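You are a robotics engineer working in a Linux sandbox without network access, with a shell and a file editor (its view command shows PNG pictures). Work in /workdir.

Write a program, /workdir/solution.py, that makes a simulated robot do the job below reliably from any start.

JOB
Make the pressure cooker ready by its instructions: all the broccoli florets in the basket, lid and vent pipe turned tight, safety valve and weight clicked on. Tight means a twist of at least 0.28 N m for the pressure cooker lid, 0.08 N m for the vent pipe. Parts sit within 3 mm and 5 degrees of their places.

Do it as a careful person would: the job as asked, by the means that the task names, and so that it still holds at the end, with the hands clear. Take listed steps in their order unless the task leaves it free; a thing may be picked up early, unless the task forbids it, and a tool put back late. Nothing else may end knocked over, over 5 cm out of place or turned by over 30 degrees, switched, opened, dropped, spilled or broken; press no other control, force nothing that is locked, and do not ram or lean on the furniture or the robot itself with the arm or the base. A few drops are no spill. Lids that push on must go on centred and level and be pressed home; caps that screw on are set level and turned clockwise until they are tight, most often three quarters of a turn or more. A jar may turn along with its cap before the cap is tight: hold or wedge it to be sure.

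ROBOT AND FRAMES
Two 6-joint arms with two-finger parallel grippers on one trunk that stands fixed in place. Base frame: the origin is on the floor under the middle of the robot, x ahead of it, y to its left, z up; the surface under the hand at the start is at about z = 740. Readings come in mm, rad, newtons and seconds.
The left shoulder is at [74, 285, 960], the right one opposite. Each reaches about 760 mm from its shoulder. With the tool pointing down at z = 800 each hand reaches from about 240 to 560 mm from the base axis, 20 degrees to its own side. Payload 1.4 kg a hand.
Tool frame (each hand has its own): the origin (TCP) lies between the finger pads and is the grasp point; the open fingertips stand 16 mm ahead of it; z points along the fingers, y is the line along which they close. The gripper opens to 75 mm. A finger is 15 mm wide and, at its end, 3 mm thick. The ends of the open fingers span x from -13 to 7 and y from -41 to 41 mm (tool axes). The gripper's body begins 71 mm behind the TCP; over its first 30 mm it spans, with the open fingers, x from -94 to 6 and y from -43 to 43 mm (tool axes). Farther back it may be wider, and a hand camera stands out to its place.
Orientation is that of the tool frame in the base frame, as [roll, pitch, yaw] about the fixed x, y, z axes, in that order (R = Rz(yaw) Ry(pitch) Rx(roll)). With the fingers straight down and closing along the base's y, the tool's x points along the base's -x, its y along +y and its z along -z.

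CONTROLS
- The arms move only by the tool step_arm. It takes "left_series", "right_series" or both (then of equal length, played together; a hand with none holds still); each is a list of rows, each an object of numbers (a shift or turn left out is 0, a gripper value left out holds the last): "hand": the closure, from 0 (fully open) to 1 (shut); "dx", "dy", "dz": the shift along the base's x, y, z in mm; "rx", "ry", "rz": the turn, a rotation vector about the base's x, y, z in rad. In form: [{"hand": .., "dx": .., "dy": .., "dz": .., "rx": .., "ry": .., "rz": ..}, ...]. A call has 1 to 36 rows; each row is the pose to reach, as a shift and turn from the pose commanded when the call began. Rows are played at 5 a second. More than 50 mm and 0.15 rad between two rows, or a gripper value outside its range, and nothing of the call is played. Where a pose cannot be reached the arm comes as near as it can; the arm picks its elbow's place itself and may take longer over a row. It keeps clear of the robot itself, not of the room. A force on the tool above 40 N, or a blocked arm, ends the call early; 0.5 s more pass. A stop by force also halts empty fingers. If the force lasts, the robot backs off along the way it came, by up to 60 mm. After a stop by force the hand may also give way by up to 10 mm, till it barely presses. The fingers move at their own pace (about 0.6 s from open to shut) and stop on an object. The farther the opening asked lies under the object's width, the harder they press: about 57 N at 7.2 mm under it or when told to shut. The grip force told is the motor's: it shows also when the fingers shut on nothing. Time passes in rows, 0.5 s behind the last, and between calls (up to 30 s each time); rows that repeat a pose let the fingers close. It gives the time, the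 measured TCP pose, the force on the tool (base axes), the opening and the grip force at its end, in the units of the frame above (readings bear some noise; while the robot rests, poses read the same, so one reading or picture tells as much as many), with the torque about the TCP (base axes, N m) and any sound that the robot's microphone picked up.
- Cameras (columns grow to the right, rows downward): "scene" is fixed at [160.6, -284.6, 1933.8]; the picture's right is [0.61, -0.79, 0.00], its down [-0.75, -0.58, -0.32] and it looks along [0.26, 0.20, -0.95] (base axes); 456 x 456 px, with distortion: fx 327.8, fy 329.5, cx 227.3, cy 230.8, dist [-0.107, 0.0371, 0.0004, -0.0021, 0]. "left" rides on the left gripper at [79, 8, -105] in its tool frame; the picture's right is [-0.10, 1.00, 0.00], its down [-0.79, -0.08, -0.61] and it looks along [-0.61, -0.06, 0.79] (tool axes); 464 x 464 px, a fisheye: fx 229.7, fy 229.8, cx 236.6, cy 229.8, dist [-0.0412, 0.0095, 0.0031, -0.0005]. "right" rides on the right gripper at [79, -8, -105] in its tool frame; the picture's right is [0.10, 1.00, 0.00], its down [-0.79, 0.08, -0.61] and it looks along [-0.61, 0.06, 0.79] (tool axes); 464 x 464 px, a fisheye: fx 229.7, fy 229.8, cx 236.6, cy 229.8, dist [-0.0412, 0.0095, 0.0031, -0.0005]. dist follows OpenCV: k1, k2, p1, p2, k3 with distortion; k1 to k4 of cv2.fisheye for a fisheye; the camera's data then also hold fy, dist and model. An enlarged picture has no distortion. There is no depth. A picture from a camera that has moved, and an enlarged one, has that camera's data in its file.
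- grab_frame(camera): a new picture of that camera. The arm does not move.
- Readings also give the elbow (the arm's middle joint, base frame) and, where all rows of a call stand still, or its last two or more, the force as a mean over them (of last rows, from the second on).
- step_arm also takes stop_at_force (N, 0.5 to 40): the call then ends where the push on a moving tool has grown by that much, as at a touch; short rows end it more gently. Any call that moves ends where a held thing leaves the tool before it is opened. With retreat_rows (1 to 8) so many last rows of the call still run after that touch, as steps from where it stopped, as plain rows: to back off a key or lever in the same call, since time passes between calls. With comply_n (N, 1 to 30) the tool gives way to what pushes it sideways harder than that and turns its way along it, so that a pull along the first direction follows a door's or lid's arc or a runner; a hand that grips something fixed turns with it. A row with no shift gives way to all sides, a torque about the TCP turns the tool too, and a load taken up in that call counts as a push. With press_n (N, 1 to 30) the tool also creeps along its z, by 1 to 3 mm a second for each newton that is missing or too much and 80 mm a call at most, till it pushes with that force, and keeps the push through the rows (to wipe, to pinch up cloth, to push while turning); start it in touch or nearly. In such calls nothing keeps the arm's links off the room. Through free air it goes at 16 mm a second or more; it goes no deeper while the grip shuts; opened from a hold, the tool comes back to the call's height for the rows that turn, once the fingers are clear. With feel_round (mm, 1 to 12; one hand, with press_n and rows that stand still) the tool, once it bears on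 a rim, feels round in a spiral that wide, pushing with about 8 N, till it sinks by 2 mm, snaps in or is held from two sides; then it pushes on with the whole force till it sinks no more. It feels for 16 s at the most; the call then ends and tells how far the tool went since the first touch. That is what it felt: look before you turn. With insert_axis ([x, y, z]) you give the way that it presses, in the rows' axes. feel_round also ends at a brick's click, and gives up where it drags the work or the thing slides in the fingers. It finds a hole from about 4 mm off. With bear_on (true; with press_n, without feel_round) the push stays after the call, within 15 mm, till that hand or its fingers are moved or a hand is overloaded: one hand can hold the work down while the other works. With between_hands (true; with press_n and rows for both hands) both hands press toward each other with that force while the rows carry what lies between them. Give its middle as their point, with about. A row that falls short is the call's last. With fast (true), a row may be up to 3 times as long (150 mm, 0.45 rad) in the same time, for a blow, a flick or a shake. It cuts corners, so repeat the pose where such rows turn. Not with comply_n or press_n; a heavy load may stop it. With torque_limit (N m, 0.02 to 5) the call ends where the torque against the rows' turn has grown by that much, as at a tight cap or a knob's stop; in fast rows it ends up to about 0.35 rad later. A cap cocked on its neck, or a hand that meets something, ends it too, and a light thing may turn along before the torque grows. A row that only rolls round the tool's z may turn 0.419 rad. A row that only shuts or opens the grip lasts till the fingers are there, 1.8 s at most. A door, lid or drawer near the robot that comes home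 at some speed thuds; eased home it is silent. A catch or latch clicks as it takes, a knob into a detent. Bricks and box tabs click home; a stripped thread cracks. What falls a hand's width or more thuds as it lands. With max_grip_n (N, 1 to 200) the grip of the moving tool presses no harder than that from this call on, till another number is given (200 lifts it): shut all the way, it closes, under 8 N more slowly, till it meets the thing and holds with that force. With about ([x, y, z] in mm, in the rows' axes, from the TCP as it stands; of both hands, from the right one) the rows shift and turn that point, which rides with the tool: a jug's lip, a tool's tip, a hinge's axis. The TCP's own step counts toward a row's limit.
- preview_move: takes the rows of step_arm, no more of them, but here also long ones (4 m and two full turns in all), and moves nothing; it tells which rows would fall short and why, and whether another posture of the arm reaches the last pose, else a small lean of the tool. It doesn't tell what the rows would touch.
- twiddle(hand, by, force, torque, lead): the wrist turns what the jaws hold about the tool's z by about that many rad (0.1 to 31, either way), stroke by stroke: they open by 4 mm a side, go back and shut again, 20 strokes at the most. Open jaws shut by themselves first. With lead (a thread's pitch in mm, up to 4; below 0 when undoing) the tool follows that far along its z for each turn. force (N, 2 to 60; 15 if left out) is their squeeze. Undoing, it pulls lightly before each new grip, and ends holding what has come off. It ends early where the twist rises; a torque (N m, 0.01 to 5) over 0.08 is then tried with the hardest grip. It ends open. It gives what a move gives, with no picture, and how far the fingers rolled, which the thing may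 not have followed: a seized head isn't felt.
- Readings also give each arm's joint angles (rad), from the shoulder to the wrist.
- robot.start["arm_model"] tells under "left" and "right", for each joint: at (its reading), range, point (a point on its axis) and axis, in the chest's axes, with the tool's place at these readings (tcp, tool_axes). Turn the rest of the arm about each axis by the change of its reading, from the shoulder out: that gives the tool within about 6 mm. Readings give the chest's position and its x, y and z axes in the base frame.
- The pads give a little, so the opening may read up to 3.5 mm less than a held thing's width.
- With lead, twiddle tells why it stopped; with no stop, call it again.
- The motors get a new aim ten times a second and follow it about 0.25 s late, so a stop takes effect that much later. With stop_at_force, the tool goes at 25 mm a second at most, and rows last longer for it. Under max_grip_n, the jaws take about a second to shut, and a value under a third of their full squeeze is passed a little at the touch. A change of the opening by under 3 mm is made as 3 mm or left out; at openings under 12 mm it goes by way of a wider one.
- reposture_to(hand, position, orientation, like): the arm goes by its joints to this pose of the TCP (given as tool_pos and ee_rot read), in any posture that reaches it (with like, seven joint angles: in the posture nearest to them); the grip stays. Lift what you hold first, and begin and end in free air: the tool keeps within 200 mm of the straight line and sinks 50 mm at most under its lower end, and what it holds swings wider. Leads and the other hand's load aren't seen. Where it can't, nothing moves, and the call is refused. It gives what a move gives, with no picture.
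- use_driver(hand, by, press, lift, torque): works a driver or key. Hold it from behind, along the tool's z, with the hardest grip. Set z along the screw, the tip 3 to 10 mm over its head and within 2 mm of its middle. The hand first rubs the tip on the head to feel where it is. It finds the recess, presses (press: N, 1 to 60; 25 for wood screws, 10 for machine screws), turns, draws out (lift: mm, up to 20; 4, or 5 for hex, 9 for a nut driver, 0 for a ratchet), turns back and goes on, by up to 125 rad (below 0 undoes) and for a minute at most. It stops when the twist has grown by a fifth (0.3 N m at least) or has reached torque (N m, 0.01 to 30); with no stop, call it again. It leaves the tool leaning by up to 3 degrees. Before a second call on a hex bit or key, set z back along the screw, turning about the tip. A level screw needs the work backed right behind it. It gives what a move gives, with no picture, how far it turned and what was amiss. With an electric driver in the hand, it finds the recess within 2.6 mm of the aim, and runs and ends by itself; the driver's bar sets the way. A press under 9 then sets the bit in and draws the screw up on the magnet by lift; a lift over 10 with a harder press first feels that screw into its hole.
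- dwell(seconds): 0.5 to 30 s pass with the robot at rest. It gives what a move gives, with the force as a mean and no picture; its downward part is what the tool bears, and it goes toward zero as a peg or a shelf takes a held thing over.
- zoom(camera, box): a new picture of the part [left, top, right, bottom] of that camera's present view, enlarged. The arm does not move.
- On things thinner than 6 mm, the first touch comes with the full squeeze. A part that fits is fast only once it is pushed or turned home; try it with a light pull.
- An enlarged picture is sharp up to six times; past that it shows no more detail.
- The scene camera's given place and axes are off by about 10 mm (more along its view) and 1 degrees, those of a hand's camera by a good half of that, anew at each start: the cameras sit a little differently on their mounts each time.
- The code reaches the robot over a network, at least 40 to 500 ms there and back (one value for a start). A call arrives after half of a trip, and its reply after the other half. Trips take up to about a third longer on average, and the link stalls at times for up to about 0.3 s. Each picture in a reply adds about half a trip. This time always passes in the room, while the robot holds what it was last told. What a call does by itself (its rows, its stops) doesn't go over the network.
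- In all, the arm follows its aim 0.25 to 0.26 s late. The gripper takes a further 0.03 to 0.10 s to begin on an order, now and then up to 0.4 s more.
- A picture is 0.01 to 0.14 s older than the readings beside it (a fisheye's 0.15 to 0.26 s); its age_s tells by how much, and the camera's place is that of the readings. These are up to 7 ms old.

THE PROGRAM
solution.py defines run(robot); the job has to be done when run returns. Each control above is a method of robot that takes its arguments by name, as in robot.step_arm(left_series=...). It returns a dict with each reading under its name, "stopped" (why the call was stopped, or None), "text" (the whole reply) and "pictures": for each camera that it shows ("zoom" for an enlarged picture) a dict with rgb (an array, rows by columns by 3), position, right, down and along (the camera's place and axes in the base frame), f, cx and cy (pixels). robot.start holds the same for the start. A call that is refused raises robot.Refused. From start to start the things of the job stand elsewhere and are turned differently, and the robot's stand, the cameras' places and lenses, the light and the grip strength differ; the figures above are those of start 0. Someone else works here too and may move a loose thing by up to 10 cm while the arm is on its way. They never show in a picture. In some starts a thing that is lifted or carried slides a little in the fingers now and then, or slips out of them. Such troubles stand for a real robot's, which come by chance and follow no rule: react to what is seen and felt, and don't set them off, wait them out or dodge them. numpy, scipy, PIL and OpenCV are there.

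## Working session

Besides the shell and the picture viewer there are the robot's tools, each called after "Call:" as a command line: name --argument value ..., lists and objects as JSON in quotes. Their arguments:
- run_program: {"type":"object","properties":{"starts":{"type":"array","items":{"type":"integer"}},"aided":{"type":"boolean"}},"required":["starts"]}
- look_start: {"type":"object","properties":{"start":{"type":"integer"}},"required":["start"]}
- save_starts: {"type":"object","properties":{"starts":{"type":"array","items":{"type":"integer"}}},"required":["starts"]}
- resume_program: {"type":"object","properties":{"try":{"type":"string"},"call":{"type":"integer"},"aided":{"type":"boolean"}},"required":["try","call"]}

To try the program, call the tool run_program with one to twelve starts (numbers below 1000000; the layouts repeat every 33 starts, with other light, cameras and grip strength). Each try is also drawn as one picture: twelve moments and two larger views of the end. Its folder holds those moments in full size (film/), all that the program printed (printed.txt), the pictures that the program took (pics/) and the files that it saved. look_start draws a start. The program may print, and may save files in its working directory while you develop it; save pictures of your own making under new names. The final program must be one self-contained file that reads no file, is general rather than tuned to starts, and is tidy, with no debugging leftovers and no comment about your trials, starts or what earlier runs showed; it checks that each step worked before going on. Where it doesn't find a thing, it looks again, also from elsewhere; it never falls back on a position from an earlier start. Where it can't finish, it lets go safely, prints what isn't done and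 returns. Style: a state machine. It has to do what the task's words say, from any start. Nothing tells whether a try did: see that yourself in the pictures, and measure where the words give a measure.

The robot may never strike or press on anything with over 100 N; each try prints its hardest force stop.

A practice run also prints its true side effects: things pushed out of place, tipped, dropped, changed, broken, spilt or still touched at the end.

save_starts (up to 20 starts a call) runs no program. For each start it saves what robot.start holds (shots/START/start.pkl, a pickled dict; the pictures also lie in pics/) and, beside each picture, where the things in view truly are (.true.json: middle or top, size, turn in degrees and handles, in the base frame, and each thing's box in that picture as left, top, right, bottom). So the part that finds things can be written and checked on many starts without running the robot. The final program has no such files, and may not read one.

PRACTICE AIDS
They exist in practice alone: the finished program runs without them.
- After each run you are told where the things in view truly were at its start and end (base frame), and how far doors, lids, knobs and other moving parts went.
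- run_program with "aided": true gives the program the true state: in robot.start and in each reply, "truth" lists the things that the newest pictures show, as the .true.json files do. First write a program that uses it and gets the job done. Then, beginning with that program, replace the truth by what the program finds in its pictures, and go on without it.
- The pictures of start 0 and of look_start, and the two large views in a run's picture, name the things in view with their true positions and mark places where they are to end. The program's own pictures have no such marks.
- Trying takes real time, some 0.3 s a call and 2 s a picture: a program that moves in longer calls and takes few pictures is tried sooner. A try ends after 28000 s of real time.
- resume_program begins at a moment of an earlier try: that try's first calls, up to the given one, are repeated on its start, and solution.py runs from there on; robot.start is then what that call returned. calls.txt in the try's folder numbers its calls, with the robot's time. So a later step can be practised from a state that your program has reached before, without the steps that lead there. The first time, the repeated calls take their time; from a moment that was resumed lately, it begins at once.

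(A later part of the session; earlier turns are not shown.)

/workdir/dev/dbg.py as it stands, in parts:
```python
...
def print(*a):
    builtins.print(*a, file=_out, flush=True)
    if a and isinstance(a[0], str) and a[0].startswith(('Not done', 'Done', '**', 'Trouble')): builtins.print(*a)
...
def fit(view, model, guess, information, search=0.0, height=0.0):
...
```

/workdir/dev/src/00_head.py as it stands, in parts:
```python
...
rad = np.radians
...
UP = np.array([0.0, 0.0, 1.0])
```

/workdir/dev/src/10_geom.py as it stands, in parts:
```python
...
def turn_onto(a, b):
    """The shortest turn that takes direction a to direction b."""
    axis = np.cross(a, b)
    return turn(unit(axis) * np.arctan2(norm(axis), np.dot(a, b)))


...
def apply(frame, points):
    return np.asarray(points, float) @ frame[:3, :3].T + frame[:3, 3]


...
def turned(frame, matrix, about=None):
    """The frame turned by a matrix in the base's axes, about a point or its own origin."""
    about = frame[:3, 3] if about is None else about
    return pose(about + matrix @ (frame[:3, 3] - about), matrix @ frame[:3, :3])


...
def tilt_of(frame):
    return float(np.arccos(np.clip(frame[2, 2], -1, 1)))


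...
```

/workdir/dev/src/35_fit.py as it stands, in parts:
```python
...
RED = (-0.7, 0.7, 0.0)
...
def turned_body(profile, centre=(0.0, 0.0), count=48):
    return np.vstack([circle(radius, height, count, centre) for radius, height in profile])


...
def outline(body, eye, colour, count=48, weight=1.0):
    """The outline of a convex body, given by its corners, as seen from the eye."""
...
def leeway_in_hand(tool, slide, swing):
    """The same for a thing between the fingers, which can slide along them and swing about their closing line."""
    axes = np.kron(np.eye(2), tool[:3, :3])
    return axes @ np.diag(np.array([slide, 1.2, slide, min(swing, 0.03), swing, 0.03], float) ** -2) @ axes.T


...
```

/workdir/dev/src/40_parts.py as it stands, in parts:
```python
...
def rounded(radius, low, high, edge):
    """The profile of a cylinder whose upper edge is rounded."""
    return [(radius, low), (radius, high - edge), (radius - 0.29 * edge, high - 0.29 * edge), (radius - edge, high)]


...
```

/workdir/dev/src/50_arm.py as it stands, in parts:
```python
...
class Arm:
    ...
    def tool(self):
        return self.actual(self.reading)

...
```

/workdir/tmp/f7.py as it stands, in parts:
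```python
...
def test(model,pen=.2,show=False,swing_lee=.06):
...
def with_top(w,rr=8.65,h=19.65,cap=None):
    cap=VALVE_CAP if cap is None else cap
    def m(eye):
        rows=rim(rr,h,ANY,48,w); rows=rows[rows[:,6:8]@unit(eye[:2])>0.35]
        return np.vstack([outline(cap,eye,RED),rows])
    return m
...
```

View /workdir/tmp/a.png

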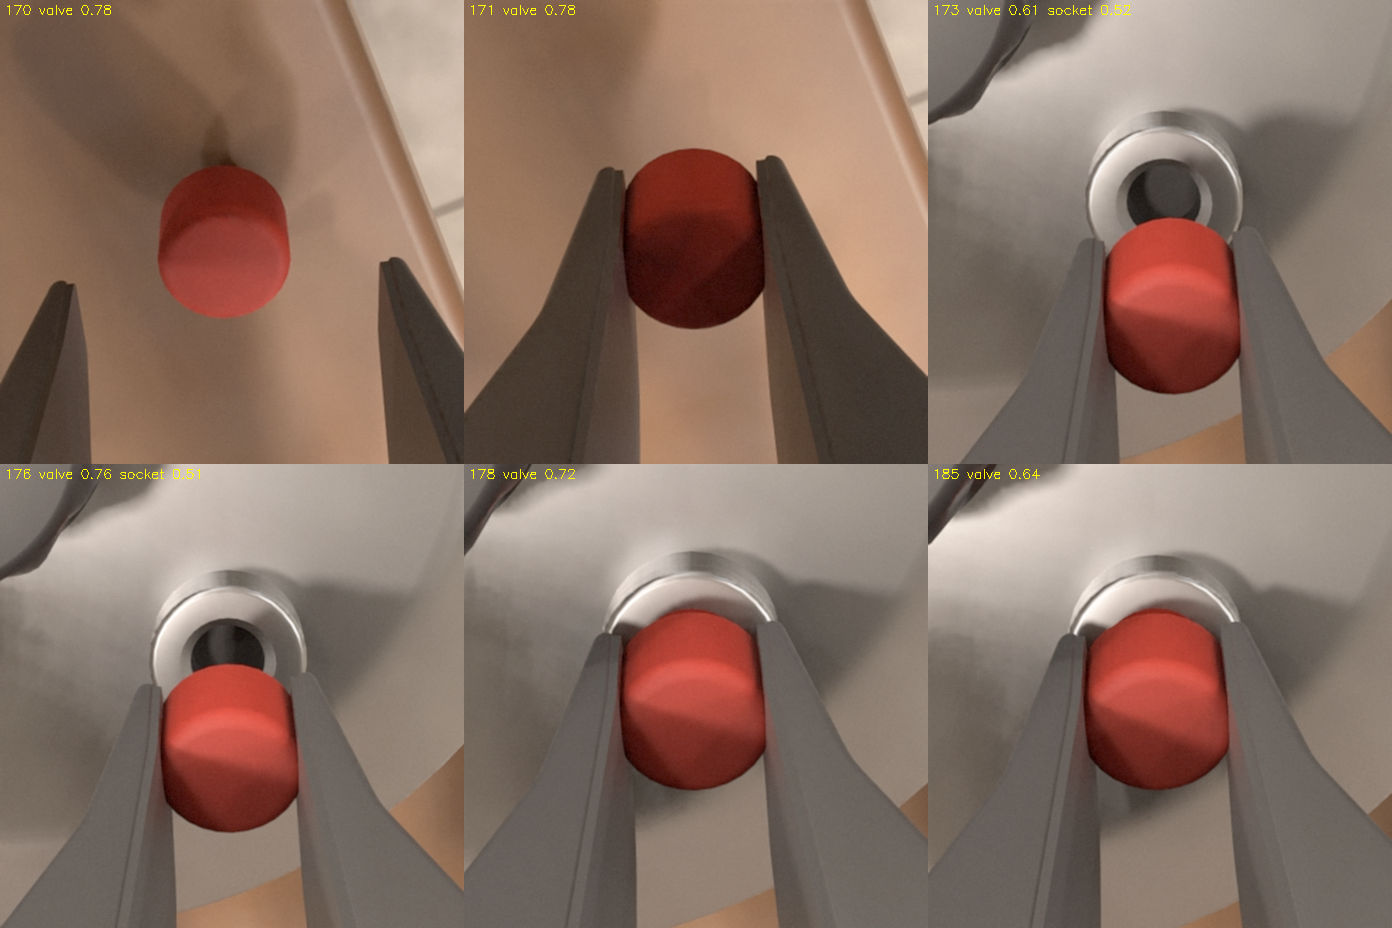

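```bash
cd /workdir && cat > tmp/f8.py <<'E'
import sys; sys.path.insert(0,'dev'); __name__='x'
exec(open('tmp/f7.py').read()); from refit import sheet
C=[c for c in C if tilt_of(c[2].tool@np.diag([1,-1,-1,1]))<rad(14)]; print(len(C))
def make(low,edge,top,lowedge): return turned_body([(9-lowedge,low),(9-.29*lowedge,low+.29*lowedge)]+rounded(9,low+lowedge,top,edge))
def rigid(model):
    sc=[]
    for r,i,v,f,t in C[::2]:
        g=turned(f,turn_onto(f[:3,2],-v.tool[:3,2]),apply(f,14*UP))
        sc.append(fit(v,model,g,leeway_in_hand(v.tool,3,.005),4,14.).score)
    return np.mean(sc)
for low in(6.5,7.1,7.7,8.3):
    print(low,[round(rigid(lambda eye,cap=make(low,e,20,le):outline(cap,eye,RED)),3) for e,le in((1.2,1.2),(1.2,.3),(2,.3),(2,1.2),(2,2),(.6,.6))])
E
python3 tmp/f8.py
```

```text
52
51
6.5 [np.float64(0.702), np.float64(0.681), np.float64(0.683), np.float64(0.698), np.float64(0.697), np.float64(0.676)]
7.1 [np.float64(0.686), np.float64(0.684), np.float64(0.677), np.float64(0.681), np.float64(0.665), np.float64(0.68)]
7.7 [np.float64(0.661), np.float64(0.67), np.float64(0.662), np.float64(0.651), np.float64(0.605), np.float64(0.667)]
8.3 [np.float64(0.625), np.float64(0.644), np.float64(0.632), np.float64(0.59), np.float64(0.482), np.float64(0.644)]
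```

```bash
cd /workdir && cat > tmp/f8.py <<'E'
import sys; sys.path.insert(0,'dev'); __name__='x'
exec(open('tmp/f7.py').read()); from refit import sheet
C=[c for c in C if tilt_of(c[2].tool@np.diag([1,-1,-1,1]))<rad(14)]; print(len(C))
def make(low,edge,top,lowedge): return turned_body([(9-lowedge,low),(9-.29*lowedge,low+.29*lowedge)]+rounded(9,low+lowedge,top,edge))
for low,e,le in((6.5,1.2,1.2),(6,1.2,1.2),(6,1.5,1.5),(5.5,1.5,1.5),(5.5,2,2)):
    print(low,e,le); cap=make(low,e,20,le); test(lambda eye:outline(cap,eye,RED)); test(with_top(.7,9-.29*e,20-.29*e,cap),show=low==6 and e==1.5)
E
python3 tmp/f8.py
```

```text
52
51
6.5 1.2 1.2
err [-8.3 -5.5 -1.7 -0.7  2.4  5.3 10.3] swing [-11.7 -10.6  -5.   -1.4  -0.7   4.1  11.8] score 0.57 0.73
err [-5.2 -4.9 -4.1 -2.3  0.4  5.   5.9] swing [-6.  -5.6 -4.9 -4.  -1.9 -0.6  9.4] score 0.44 0.59
6 1.2 1.2
err [-7.8 -5.7 -2.7 -0.9  1.3  5.4 10.5] swing [-12.1  -6.6  -4.8  -1.8  -1.2   4.2  11.8] score 0.51 0.73
err [-5.6 -5.5 -4.4 -3.1  1.1  5.4  9.6] swing [-6.3 -6.2 -5.4 -4.5 -2.5 -0.5 11.7] score 0.43 0.59
6 1.5 1.5
err [-8.5 -5.2 -1.5 -0.4  1.4  4.9  5.2] swing [-11.4  -5.7  -1.6  -1.2  -0.4   4.5  11.8] score 0.57 0.73
err [-5.6 -5.1 -4.3 -1.9  1.6  5.2  5.7] swing [-6.3 -6.2 -5.2 -4.2 -2.   4.6 11.7] score 0.45 0.59
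rigid [-0.8 -0.8 -0.3  0.3  0.8  2.1  7.2]
5.5 1.5 1.5
err [-8.1 -5.7 -1.7 -0.4  3.2  5.9 10.3] swing [-11.9  -6.5  -2.3  -1.6   2.1   7.2  11.8] score 0.53 0.73
err [-6.  -5.5 -4.7 -3.2  3.2  6.2  6.9] swing [-7.2 -6.9 -6.1 -5.1 -2.5  5.2 11.9] score 0.40 0.58
5.5 2 2
err [-8.8 -4.8 -0.9  0.   1.3  4.4  5.3] swing [-10.9  -5.2  -1.1  -0.7   0.2   4.8  11.9] score 0.57 0.74
err [-6.3 -5.7 -4.7 -2.5  2.6  5.5  7.4] swing [-8.3 -6.8 -5.4 -4.1 -1.2  5.7 11.7] score 0.44 0.59
```

View /workdir/tmp/a.png

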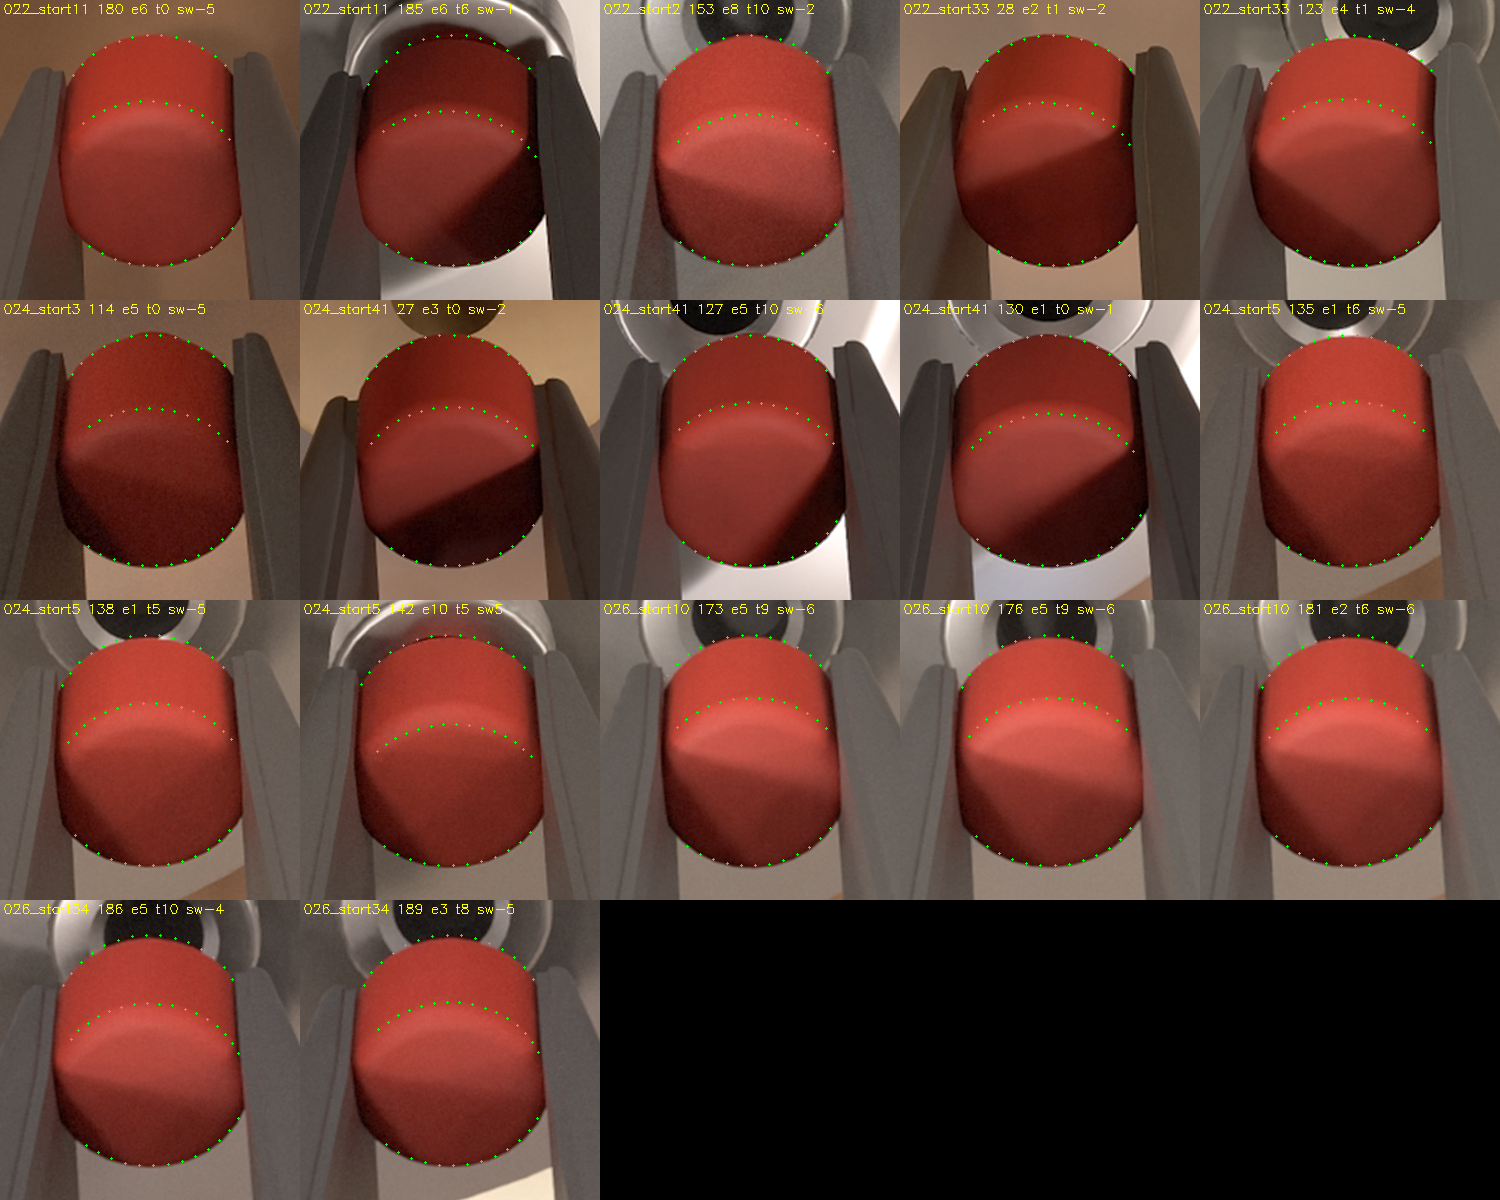

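```bash
cd /workdir && for r in runs/02[246]_start*; do grep -v '^   #' $r/debug.txt | awk -v r=$r '/^   plan/{p=$0} /^== /{s=$2} /^   shut/{sh=$2} /left the tool/&&/!!/{print r, s, "|", p, "| shut", sh, "|", $5,$6,$7} /^Trouble/&&!/left the tool/{print r, s, $0}' | cut -c1-210; done
```

```text
runs/022_start11 draw_lid |  | shut 21.2 | in row 5
runs/022_start11 draw_lid |  | shut 23.6 | in row 6
runs/022_start11 draw_lid |  | shut 24.0 | in row 6
runs/022_start11 draw_lid |  | shut 23.2 | in row 5
runs/022_start11 draw_lid |  | shut 24.0 | in row 6
runs/022_start11 draw_lid Trouble: the lid does not come within reach.
runs/022_start11 draw_lid |  | shut 24.0 | in row 6
runs/022_start11 draw_lid |  | shut 23.6 | in row 6
runs/022_start11 draw_lid |  | shut 23.6 | in row 7
runs/022_start11 draw_lid |  | shut 23.2 | in row 6
runs/022_start11 draw_lid |  | shut 23.6 | in row 6
runs/022_start11 draw_lid |  | shut 23.6 | in row 6
runs/022_start11 draw_lid Trouble: the lid does not come within reach.
runs/022_start11 draw_lid |  | shut 23.6 | in row 6
runs/022_start11 draw_lid |  | shut 23.2 | in row 7
runs/022_start11 draw_lid |  | shut 24.0 | in row 7
runs/022_start11 put_lid Trouble: the pot is not where it was.
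runs/022_start11 put_lid |    plan lid: left cost 4.9 lean 30 roll 5 spot None | shut 42.4 | in row 9
runs/022_start11 put_pipe |    plan vent pipe: right cost 16.7 lean 45 roll -83 spot (array([427.,  33., 748.]), '') | shut 7.6 | in row 5
runs/022_start11 put_pipe Trouble: the fingers missed the vent pipe.
runs/022_start2 put_basket Trouble: the pot is not where it was.
runs/022_start2 put_basket Trouble: the pot is not where it was.
runs/022_start2 put_lid Trouble: the pot is not where it was.
runs/022_start2 put_pipe Trouble: the vent pipe is not where it was.
runs/022_start2 put_pipe Trouble: the vent pipe is not where it was.
runs/022_start33 put_florets |    plan floret: left cost 9.1 lean 0 roll 11 spot None | shut 39.8 | in row 5
runs/022_start33 put_florets Trouble: the floret did not get to its seat.
runs/022_start8 put_trivet Trouble: the pot is not where it was.
runs/022_start8 put_florets Trouble: the fingers missed the floret.
runs/022_start8 put_florets Trouble: the fingers missed the floret.
runs/022_start8 put_florets Trouble: the fingers missed the floret.
runs/022_start8 put_florets Trouble: the fingers missed the floret.
runs/024_start1 put_pipe Trouble: the vent pipe could not be got hold of.
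runs/024_start1 put_pipe Trouble: the vent pipe could not be got hold of.
runs/024_start1 put_pipe Trouble: the vent pipe could not be got hold of.
runs/024_start1 put_pipe Trouble: the vent pipe could not be got hold of.
runs/024_start4 put_florets |    plan floret: left cost 8.7 lean 0 roll 5 spot None | shut 40.3 | in row 4
runs/024_start4 put_florets Trouble: the floret did not get to its seat.
runs/024_start4 put_florets Trouble: the fingers missed the floret.
runs/024_start4 put_florets Trouble: the fingers missed the floret.
runs/024_start4 put_florets Trouble: the floret could not be got hold of.
runs/024_start5 put_pipe |    plan vent pipe: right cost 27.1 lean 0 roll 12 spot (array([339.3,  21.7, 756.5]), 'lying') | shut 7.6 | in row 23
runs/024_start5 put_pipe Trouble: the fingers missed the vent pipe.
runs/024_start6 draw_lid |  | shut 24.2 | in row 13
runs/024_start6 draw_lid |  | shut 24.2 | in row 13
runs/024_start6 draw_lid |  | shut 23.8 | in row 10
runs/024_start6 put_basket |    plan basket: left cost 3.4 lean 20 roll -4 spot None | shut 16.8 | in row 5
runs/024_start6 put_ring |    plan ring: right cost 15.5 lean 0 roll 36 spot (array([409., 105., 748.]), '') | shut 7.0 | in row 7
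runs/024_start6 put_pipe Trouble: the vent pipe is not screwed down.
runs/024_start6 put_pipe Trouble: the vent pipe is not screwed down.
runs/024_start6 put_pipe Trouble: the vent pipe is not where it was.
runs/024_start6 put_pipe Trouble: the vent pipe is not where it was.
runs/026_start10 put_florets |    plan floret: left cost 9.0 lean 0 roll 6 spot None | shut 30.5 | in row 9
runs/026_start10 put_pipe Trouble: the fingers missed the vent pipe.
runs/026_start10 put_valve Trouble: the safety valve does not go onto its seat.
runs/026_start10 put_valve Trouble: the safety valve does not go onto its seat.
runs/026_start10 put_valve Trouble: the safety valve does not go onto its seat.
runs/026_start10 put_valve Trouble: the safety valve does not go onto its seat.
runs/026_start34 put_lid |    plan lid: left cost 19.1 lean 52 roll -6 spot (array([598., 501., 740.]), '') | shut 42.8 | in row 6
runs/026_start7 put_lid Trouble: the pot is not where it was.
runs/026_start7 put_lid Trouble: the pot is not where it was.
runs/026_start7 put_lid Trouble: the pot is not where it was.
runs/026_start7 put_lid Trouble: the pot is not where it was.
runs/026_start9 look_around Trouble: the right camera does not make out its fingers.
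runs/026_start9 look_around Trouble: the right camera does not make out its fingers.
runs/026_start9 look_around Trouble: the right camera does not make out its fingers.
runs/026_start9 look_around Trouble: the right camera does not make out its fingers.
```

```bash
cd /workdir && wc -l dev/src/*.py
```

```text
    20 dev/src/00_head.py
   115 dev/src/10_geom.py
   118 dev/src/20_kin.py
    94 dev/src/30_view.py
   191 dev/src/35_fit.py
    90 dev/src/40_parts.py
   350 dev/src/45_things.py
   233 dev/src/50_arm.py
    54 dev/src/55_calib.py
   206 dev/src/57_search.py
   142 dev/src/60_plan.py
   286 dev/src/70_bench.py
   495 dev/src/80_job.py
  2394 total
```

```bash
cd /workdir && cat dev/src/00_head.py dev/src/10_geom.py dev/src/30_view.py
```

```text
"""Assemble the pressure cooker by its instruction card, as a state machine.

The arms' readings are some degrees off, so every fine move is steered by the hand camera:
models of the parts are fitted to its pictures and the hand moves relative to what it sees.
Lengths are in mm, angles in rad, poses are 4 x 4 matrices in the base frame.
"""
import collections
import contextlib
import copy
import functools
import re

import cv2
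import numpy as np
from scipy import ndimage
from scipy.spatial.transform import Rotation

rad = np.radians
TABLE = 740.0
UP = np.array([0.0, 0.0, 1.0])


# ---------------------------------------------------------------- geometry

class Trouble(Exception):
    """A step did not work out."""


def norm(v):
    return float(np.linalg.norm(v))


def unit(v):
    v = np.asarray(v, float)
    return v / (np.linalg.norm(v, axis=-1, keepdims=True) + 1e-12)


def wrap(angle):
    return (angle + np.pi) % (2 * np.pi) - np.pi


def heading(v):
    return float(np.arctan2(v[1], v[0]))


def toward(angle):
    return np.array([np.cos(angle), np.sin(angle), 0.0])


def turn(vector):
    return cv2.Rodrigues(np.asarray(vector, float))[0]


def turn_vector(matrix):
    return Rotation.from_matrix(matrix).as_rotvec()


def turn_onto(a, b):
    """The shortest turn that takes direction a to direction b."""
    axis = np.cross(a, b)
    return turn(unit(axis) * np.arctan2(norm(axis), np.dot(a, b)))


def pose(place, axes=None):
    result = np.eye(4)
    result[:3, 3] = place
    if axes is not None:
        result[:3, :3] = axes
    return result


def inverse(frame):
    return pose(-frame[:3, :3].T @ frame[:3, 3], frame[:3, :3].T)


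def spun(frame, angles):
    """The frame turned about its own z by each of the angles."""
    return frame @ np.array([pose(np.zeros(3), turn(angle * UP)) for angle in angles])


def apply(frame, points):
    return np.asarray(points, float) @ frame[:3, :3].T + frame[:3, 3]


def shifted(frame, shift):
    return pose(frame[:3, 3] + shift, frame[:3, :3])


def raised(frame, height):
    return pose(height * UP) @ frame


def backed(tool, distance):
    return tool @ pose(-distance * UP)


def turned(frame, matrix, about=None):
    """The frame turned by a matrix in the base's axes, about a point or its own origin."""
    about = frame[:3, 3] if about is None else about
    return pose(about + matrix @ (frame[:3, 3] - about), matrix @ frame[:3, :3])


def blend(a, b, share):
    matrix = turn(share * turn_vector(b[:3, :3] @ a[:3, :3].T))
    return pose(a[:3, 3] + share * (b[:3, 3] - a[:3, 3]), matrix @ a[:3, :3])


def gap(a, b):
    """Distance and angle between two poses."""
    return norm(a[:3, 3] - b[:3, 3]), norm(turn_vector(a[:3, :3] @ b[:3, :3].T))


def levelled(frame, axis=UP):
    """The frame with its z turned onto the axis."""
    return turned(frame, turn_onto(frame[:3, 2], axis))


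def tilt_of(frame):
    return float(np.arccos(np.clip(frame[2, 2], -1, 1)))


def flat_distance(a, b):
    return norm(np.subtract(a[:2], b[:2]))


def tool_axes(yaw, lean=0.0, lean_to=None):
    """Fingers down with the camera looking toward yaw, then leaning to point toward lean_to."""
    lean_to = yaw if lean_to is None else lean_to
    return turn(lean * toward(lean_to - np.pi / 2)) @ turn(yaw * UP) @ np.diag([-1.0, 1.0, -1.0])


def circle(radius, height=0.0, count=24, centre=(0.0, 0.0)):
    angle = np.arange(count) * 2 * np.pi / count
    return np.stack([centre[0] + radius * np.cos(angle), centre[1] + radius * np.sin(angle),
                     np.full(count, float(height))], 1)


# ---------------------------------------------------------------- pictures

class View:
    """One picture of a hand camera, with the camera's and the tool's pose at that moment."""

    def __init__(self, picture, arm):
        self.rgb = np.asarray(picture["rgb"])
        self.size = self.rgb.shape[0]
        self.focal = np.array([picture["f"], picture.get("fy", picture["f"])], float)
        self.centre = np.array([picture["cx"], picture["cy"]], float)
        self.fisheye = np.array(picture["dist"], float) if picture.get("model") == "fisheye" else None
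        self.arm, self.reading, self.opening = arm, arm.reading, arm.opening
        self.aim()

    def aim(self):
        """Take the poses from the arm's present calibration."""
        self.tool = self.arm.actual(self.reading)
        self.camera = self.arm.camera(self.tool)
        self.eye = self.camera[:3, 3]

    def spread(self, angle):
        square = angle * angle
        k = self.fisheye
        return 1 + square * (k[0] + square * (k[1] + square * (k[2] + square * k[3])))

    def project(self, points):
        local = (np.asarray(points, float) - self.eye) @ self.camera[:3, :3]
        if self.fisheye is None:
            flat = local[..., :2] / np.maximum(local[..., 2:], 1.0)
        else:
            off = np.linalg.norm(local[..., :2], axis=-1, keepdims=True) + 1e-9
            angle = np.arctan2(off, local[..., 2:])
            flat = local[..., :2] / off * angle * self.spread(angle)
        return flat * self.focal + self.centre

    def rays(self, pixels):
        flat = (np.asarray(pixels, float) - self.centre) / self.focal
        if self.fisheye is None:
            local = np.concatenate([flat, np.ones_like(flat[..., :1])], -1)
        else:
            off = np.linalg.norm(flat, axis=-1, keepdims=True) + 1e-9
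            angle = off
            for _ in range(6):
                angle = off / self.spread(angle)
            local = np.concatenate([flat / off * np.sin(angle), np.cos(angle)], -1)
        return unit(local) @ self.camera[:3, :3].T

    def on_level(self, pixels, height):
        rays = self.rays(pixels)
        return self.eye + rays * (height - self.eye[2]) / np.minimum(rays[..., 2:], -1e-3)

    def sample(self, image, pixels):
        pixels = np.asarray(pixels, np.float32)
        flat = pixels.reshape(-1, pixels.shape[-2], 2)
        values = cv2.remap(image, flat[..., 0], flat[..., 1], cv2.INTER_LINEAR, borderMode=cv2.BORDER_REPLICATE)
        return values.reshape(pixels.shape[:-1] + image.shape[2:])

    def logs(self, blur):
        return np.log(cv2.GaussianBlur(self.rgb.astype(np.float32), (0, 0), blur) + 8)

    def covered(self, bodies):
        """The pixels that convex bodies, given by their corners, take up."""
        mask = np.zeros((self.size, self.size), np.uint8)
        for corners in bodies:
            pixels = np.clip(self.project(corners), -20000, 20000)
            cv2.fillConvexPoly(mask, cv2.convexHull(np.round(pixels).astype(np.int32)), 1)
        return mask > 0

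    def past(self, *things):
        """The same picture without the parts that those things hide."""
        view = copy.copy(self)
        view.clear = self.clear * ~self.covered([body for thing in things for body in thing.solids()])
        return view

    def clear(self):
        """1 where the picture shows the room, 0 on the hand itself and outside the lens's circle."""
        shares = np.linspace(0, 1, 5)[:, None, None, None]
        blocks = [(block[:, None] + shares * (block - block[:, None])).reshape(-1, 3) for block in hand_blocks(self.opening)]
        mask = (~self.covered([apply(self.tool, block) for block in blocks])).astype(np.uint8)
        if self.fisheye is not None:
            rows, columns = np.indices(mask.shape)
            mask[np.hypot(columns - self.centre[0], rows - self.centre[1]) > 1.03 * self.focal[0]] = 0
        return cv2.erode(mask, np.ones((5, 5), np.uint8), borderType=cv2.BORDER_CONSTANT, borderValue=0)

    def shows(self, pixels):
        columns, rows = np.moveaxis(np.clip(np.round(pixels), 0, self.size - 1).astype(int), -1, 0)
        return self.clear[rows, columns] > 0

    def sharp(self):
        return self.logs(0.7 if self.focal[0] < 500 else 1.1)
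```

```bash
cd /workdir && cat dev/src/35_fit.py dev/src/40_parts.py
```

```text
# ---------------------------------------------------------------- fitting edge models to pictures

# What changes in the logarithms of red, green and blue on leaving a thing across its edge.
ANY = (0.0, 0.0, 0.0)
GREY = (1.0, 0.0, -1.0)
DARK = (0.6, 0.3, 0.0)
LIGHT = (-0.33, -0.33, -0.33)
BLUE = (0.7, 0.0, -0.7)
RED = (-0.7, 0.7, 0.0)
BRASS = (0.0, -1.0, 1.0)


def edges(points, along, outward, colour, weight=1.0):
    """Rows of point, tangent, outward direction, colour change and weight, in a thing's own frame."""
    rows = np.empty((len(points), 13))
    rows[:, :3], rows[:, 3:6], rows[:, 6:9], rows[:, 9:12], rows[:, 12] = points, along, outward, colour, weight
    return rows


def rim(radius, height, colour, count=60, weight=1.0, centre=(0.0, 0.0)):
    outward = circle(1.0, 0.0, count)
    return edges(circle(radius, height, count, centre), np.cross(UP, outward), outward, colour, weight)


def wire(middles, along, thickness, eye, colour, weight=1.0):
    """Both flanks of a round wire, as seen from the eye."""
    side = unit(np.cross(along, middles - eye))
    return np.vstack([edges(middles + sign * thickness / 2 * side, along, sign * side, colour, weight)
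                      for sign in (-1, 1)])


def hoop(radius, height, thickness, eye, colour, count=60, weight=1.0):
    along = np.cross(UP, circle(1.0, 0.0, count))
    return wire(circle(radius, height, count), along, thickness, eye, colour, weight)


def turned_body(profile, centre=(0.0, 0.0), count=48):
    return np.vstack([circle(radius, height, count, centre) for radius, height in profile])


def as_seen(points, eye, toward_point):
    """The points on a picture plane across the line of sight."""
    local = (points - eye) @ turn_onto(UP, unit(toward_point - eye))
    return (1000 * local[:, :2] / np.maximum(local[:, 2:], 1.0)).astype(np.float32)


def outline(body, eye, colour, count=48, weight=1.0):
    """The outline of a convex body, given by its corners, as seen from the eye."""
    middle = body.mean(0)
    flat = as_seen(body, eye, middle)
    order = cv2.convexHull(flat, returnPoints=False)[:, 0]
    order = np.r_[order, order[0]]
    run = np.r_[0, np.cumsum(np.linalg.norm(np.diff(flat[order], axis=0), axis=1))]
    at = np.interp((np.arange(count) + 0.5) / count * run[-1], run, np.arange(len(order)))
    a, b = body[order[at.astype(int)]], body[order[at.astype(int) + 1]]
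    points = a + (at % 1)[:, None] * (b - a)
    return edges(points, unit(b - a), unit(points - middle), colour, weight)


def not_behind(rows, body, eye, margin=6.0):
    """The rows that a convex body does not cover."""
    middle = body.mean(0)
    hull = cv2.convexHull(as_seen(body, eye, middle))
    depth = [cv2.pointPolygonTest(hull, (float(x), float(y)), True) for x, y in as_seen(rows[:, :3], eye, middle)]
    return rows[np.array(depth) < -margin] if len(rows) else rows


def seen_through(rows, radius, height, eye):
    """The rows that show through a round opening."""
    share = (height - rows[:, 2:3]) / (eye[2] - rows[:, 2:3])
    return rows[np.linalg.norm(rows[:, :2] + share * (eye[:2] - rows[:, :2]), axis=1) < radius]


class Probe:
    """The picture's edges near a model's edges: where they lie across them, and how each shift moves the model."""

    def __init__(self, view, rows, frame, reach, pivot):
        points = apply(frame, rows[:, :3])
        pixels = view.project(points)
        slopes = np.stack([view.project(points + 0.1 * axis) - pixels for axis in np.eye(3)], 2) / 0.1
        along = unit(np.einsum("nij,nj->ni", slopes, rows[:, 3:6] @ frame[:3, :3].T))
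        outward = np.einsum("nij,nj->ni", slopes, rows[:, 6:9] @ frame[:3, :3].T)
        normal = along[:, ::-1] * [1, -1]
        normal *= np.where(np.sum(normal * outward, 1, keepdims=True) < 0, -1, 1)
        push = np.einsum("ni,nij->nj", normal, slopes)
        self.jacobian = np.hstack([push, np.cross(points - pivot, push)])
        self.weight = rows[:, 12] * view.shows(pixels)
        self.seen = self.weight.sum() / max(rows[:, 12].sum(), 1e-6)

        offsets = np.arange(-reach - 2, reach + 3)
        across = pixels[:, None] + offsets[:, None] * normal[:, None]
        values = sum(view.sample(view.sharp, across + step * along[:, None]) for step in (-1.5, 0, 1.5)) / 3
        change = values[:, 2:] - values[:, :-2]
        signed = np.einsum("nkc,nc->nk", change, rows[:, 9:12])
        response = np.where(rows[:, 9:12].any(1)[:, None], signed, np.linalg.norm(change, axis=2) * 0.45)
        before, middle, after = response[:, :-2], response[:, 1:-1], response[:, 2:]
        peaks = np.where((middle > before) & (middle >= after) & view.shows(across[:, 2:-2]), middle, 0)
        best = np.argsort(-peaks, 1)[:, :min(6, reach)]
        fine = 0.5 * (before - after) / np.minimum(before - 2 * middle + after, -1e-6)
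        self.place = best - reach + np.clip(np.take_along_axis(fine, best, 1), -0.5, 0.5)
        height = np.maximum(np.take_along_axis(peaks, best, 1) - 0.015, 0)
        self.strength = height / (height + 0.06)

    def match(self, change, width):
        return self.strength * np.exp(-0.5 * ((self.place - (self.jacobian @ change)[:, None]) / width) ** 2)

    def scores(self, changes, width):
        grid = np.arange(-60, 61)
        table = np.max(self.strength[:, None] * np.exp(-0.5 * ((self.place[:, None] - grid[:, None]) / width) ** 2), 2)
        columns = np.clip(np.round(self.jacobian @ changes.T).astype(int) + 60, 0, 120)
        return self.weight @ np.take_along_axis(table, columns, 1) / max(self.weight.sum(), 1e-6)


class Fit:
    """A pose with the mean strength of the edges that bear it out and the share of the model in view."""

    def __init__(self, frame, score, seen):
        self.frame, self.score, self.seen = frame, score, seen
        self.place = frame[:3, 3]


def leeway(across, up, tilt, yaw=0.01):
    """The inverse spread of a guess at a thing that stands on something."""
    return np.diag(np.array([across, across, up, tilt, tilt, yaw], float) ** -2)


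def leeway_in_hand(tool, slide, swing):
    """The same for a thing between the fingers, which can slide along them and swing about their closing line."""
    axes = np.kron(np.eye(2), tool[:3, :3])
    return axes @ np.diag(np.array([slide, 1.2, slide, min(swing, 0.03), swing, 0.03], float) ** -2) @ axes.T


def fit(view, model, guess, information, search=0.0, height=0.0):
    """Fit model(eye) from a guess that has some leeway.

    search is the width in mm over which other starting points are tried; height is that of the pivot.
    """

    def probe(frame, reach):
        rows = model(apply(inverse(frame), view.eye))
        return Probe(view, rows, frame, reach, apply(frame, height * UP))

    def moved(frame, change):
        return shifted(turned(frame, turn(change[3:]), apply(frame, height * UP)), change[:3])

    def offset(frame):
        return np.r_[apply(frame, height * UP) - apply(guess, height * UP),
                     turn_vector(frame[:3, :3] @ guess[:3, :3].T)]

    def refine(frame, widths):
        for width in widths:
            edge, change, off = probe(frame, int(3 * width) + 3), np.zeros(6), offset(frame)
            for _ in range(5):
                match = edge.match(change, width)
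                mass = match.sum(1) + 1e-9
                weight = 0.3 * edge.weight * match.max(1) * mass / (mass + 0.1) / width ** 2
                wanted = np.sum(match * edge.place, 1) / mass
                normal = edge.jacobian.T * weight
                change = np.linalg.solve(normal @ edge.jacobian + information,
                                         normal @ wanted - information @ off)
            frame = moved(frame, change)
        return Fit(frame, edge.weight @ edge.match(change, 1.0).max(1) / max(edge.weight.sum(), 1e-6), edge.seen)

    def scanned(depth):
        """The best starting points at one distance from the eye."""
        frame = shifted(guess, depth * sight[:, 2])
        scale = norm(view.project(pivot + depth * sight[:, 2] + sight[:, 0]) - view.project(pivot))
        reach = int(np.clip(search * scale, 4, 45))
        steps = np.arange(-reach, reach + 1, 1.5) / scale
        grid = np.stack(np.meshgrid(steps, steps, [0.0], indexing="ij"), -1)[:, :, 0] @ sight.T
        changes = np.concatenate([grid, 0 * grid], -1)
        edge = probe(frame, reach + 6)
        scores = edge.scores(changes.reshape(-1, 6), 1.8).reshape(grid.shape[:2]) * min(1, 3 * edge.seen)
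        tops = np.argwhere(scores == ndimage.maximum_filter(scores, 5))
        return [(scores[i, j], moved(frame, changes[i, j])) for i, j in tops]

    starts = [guess]
    if search:
        pivot = apply(guess, height * UP)
        sight = turn_onto(UP, unit(pivot - view.eye))
        pixels = view.project(apply(guess, model(apply(inverse(guess), view.eye))[:, :3]))
        step = 3.0 * norm(pivot - view.eye) / np.linalg.norm(pixels - pixels.mean(0), axis=1).mean()
        count = int(np.clip(round(2 / np.sqrt(information[2, 2]) / step), 0, 7))
        found = sum((scanned(k * step) for k in range(-count, count + 1)), [])
        starts += [frame for _, frame in sorted(found, key=lambda one: -one[0])[:6]]
    rough = [refine(start, (3.0, 2.0, 1.3)) for start in starts]
    best = max(rough, key=lambda one: one.score * one.seen ** 0.25
               - 0.004 * offset(one.frame) @ information @ offset(one.frame))
    return refine(best.frame, (1.0, 0.8))


# ---------------------------------------------------------------- the parts' shapes (origin under the middle, z up)

def finger_edges(opening):
    corners = np.array([(6.6, 0.0, 16.9), (8.1, 1.7, 14.0), (8.7, 6.4, -13.4), (9.5, 21.8, -51.7),
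                        (-4.6, 0.0, 16.7), (-19.2, 0.0, 0.0), (-34.0, 0.1, -17.6)])
    rows = []
    for side in (-1, 1):
        points = (corners + [0, opening / 2, 0]) * [1, side, 1]
        for a, b, count, weight, outward in ((0, 1, 4, 3, UP), (1, 2, 14, 1, (0, side, 0)), (2, 3, 24, 1, (0, side, 0)),
                                             (0, 4, 4, 1, (0, -side, 0)), (4, 5, 8, 1, (0, -side, 0)),
                                             (5, 6, 10, 1, (0, -side, 0))):
            share = (np.arange(count)[:, None] + 0.5) / count
            rows.append(edges(points[a] + share * (points[b] - points[a]), unit(points[b] - points[a]), outward,
                              (0.8, 0.2, -0.3), weight))
    return np.vstack(rows)


def rounded(radius, low, high, edge):
    """The profile of a cylinder whose upper edge is rounded."""
    return [(radius, low), (radius, high - edge), (radius - 0.29 * edge, high - 0.29 * edge), (radius - edge, high)]


VALVE_CAP = turned_body([(7.8, 7.1), (8.65, 7.45)] + rounded(9, 8.3, 20, 1.2))
PIPE_NUT = turned_body([(9.81, 0), (9.81, 12)], count=6)
PIPE_TUBE = turned_body([(4.45, 12), (4.45, 32)], count=32)
WEIGHT_CAP = turned_body([(15, 18), (15, 20)])
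WEIGHT_KNOB = turned_body(rounded(9, 25, 33, 2))
WEIGHT_BODY = turned_body([(14.5, 0), (15, 0.5), (15, 18)])
STUD, SOCKET = np.array([52.4, 0.0, 35.3]), np.array([-52.4, 0.0, 34.5])
STUD_BODY = turned_body([(4, -9.5), (4, -1), (3, 0)])
SOCKET_BODY = turned_body([(11.5, -9.5), (11.5, -0.5), (11, 0)])
LID_KNOB = turned_body([(22, 36), (22, 56)])
BASKET_KNOB = turned_body([(9, 56), (9, 73)], count=24)


def valve_edges(eye):
    return outline(VALVE_CAP, eye, RED)


def pipe_edges(eye):
    return np.vstack([not_behind(outline(PIPE_NUT, eye, BRASS), PIPE_TUBE, eye),
                      not_behind(outline(PIPE_TUBE, eye, BRASS, 40), PIPE_NUT, eye)])


def weight_edges(eye):
    return np.vstack([not_behind(outline(WEIGHT_CAP, eye, ANY), WEIGHT_KNOB, eye),
                      not_behind(outline(WEIGHT_KNOB, eye, ANY, 40), WEIGHT_CAP, eye, 0),
                      not_behind(outline(WEIGHT_BODY, eye, ANY, weight=0.5), WEIGHT_CAP, eye),
                      outline(WEIGHT_KNOB, eye, ANY, 32, 0.5)])


def lid_edges(eye):
    return np.vstack([not_behind(rim(97.2, 14, GREY, 90), LID_KNOB, eye), rim(21, 55, ANY, 30)])


def far_lid_edges(eye):
    return np.vstack([not_behind(rim(97.2, 14, GREY, 90), LID_KNOB, eye), outline(LID_KNOB, eye, DARK)])


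def stud_edges(eye):
    return np.vstack([outline(STUD_BODY, eye, ANY, 40), rim(3, 0, ANY, 24)])


def socket_edges(eye):
    return np.vstack([outline(SOCKET_BODY, eye, ANY), rim(7, 0, ANY, 30), rim(5.4, -1.7, (0.3, 0.3, 0.3), 30)])


def pot_edges(eye):
    return np.vstack([rim(92, 113.5, GREY), rim(77, 110, ANY)])


def trivet_edges(eye):
    return np.vstack([hoop(70.5, 23, 4, eye, ANY), rim(11, 25, ANY, 16)])


def basket_edges(eye):
    return np.vstack([rim(73, 40, GREY), rim(70, 40, ANY)])


def seated_basket_edges(eye):
    return np.vstack([rim(72.4, 40, LIGHT), outline(BASKET_KNOB, eye, DARK, 16)])


def ring_edges(eye):
    rows = hoop(83.6, 4.5, 5, eye, BLUE)
    outward = unit(rows[:, :3] * [1, 1, 0])
    rows[:, :3] += 1.5 * np.sign(np.sum(rows[:, 6:9] * outward, 1, keepdims=True)) * outward + 2 * np.sign(rows[:, 8:9]) * UP
    return rows
```

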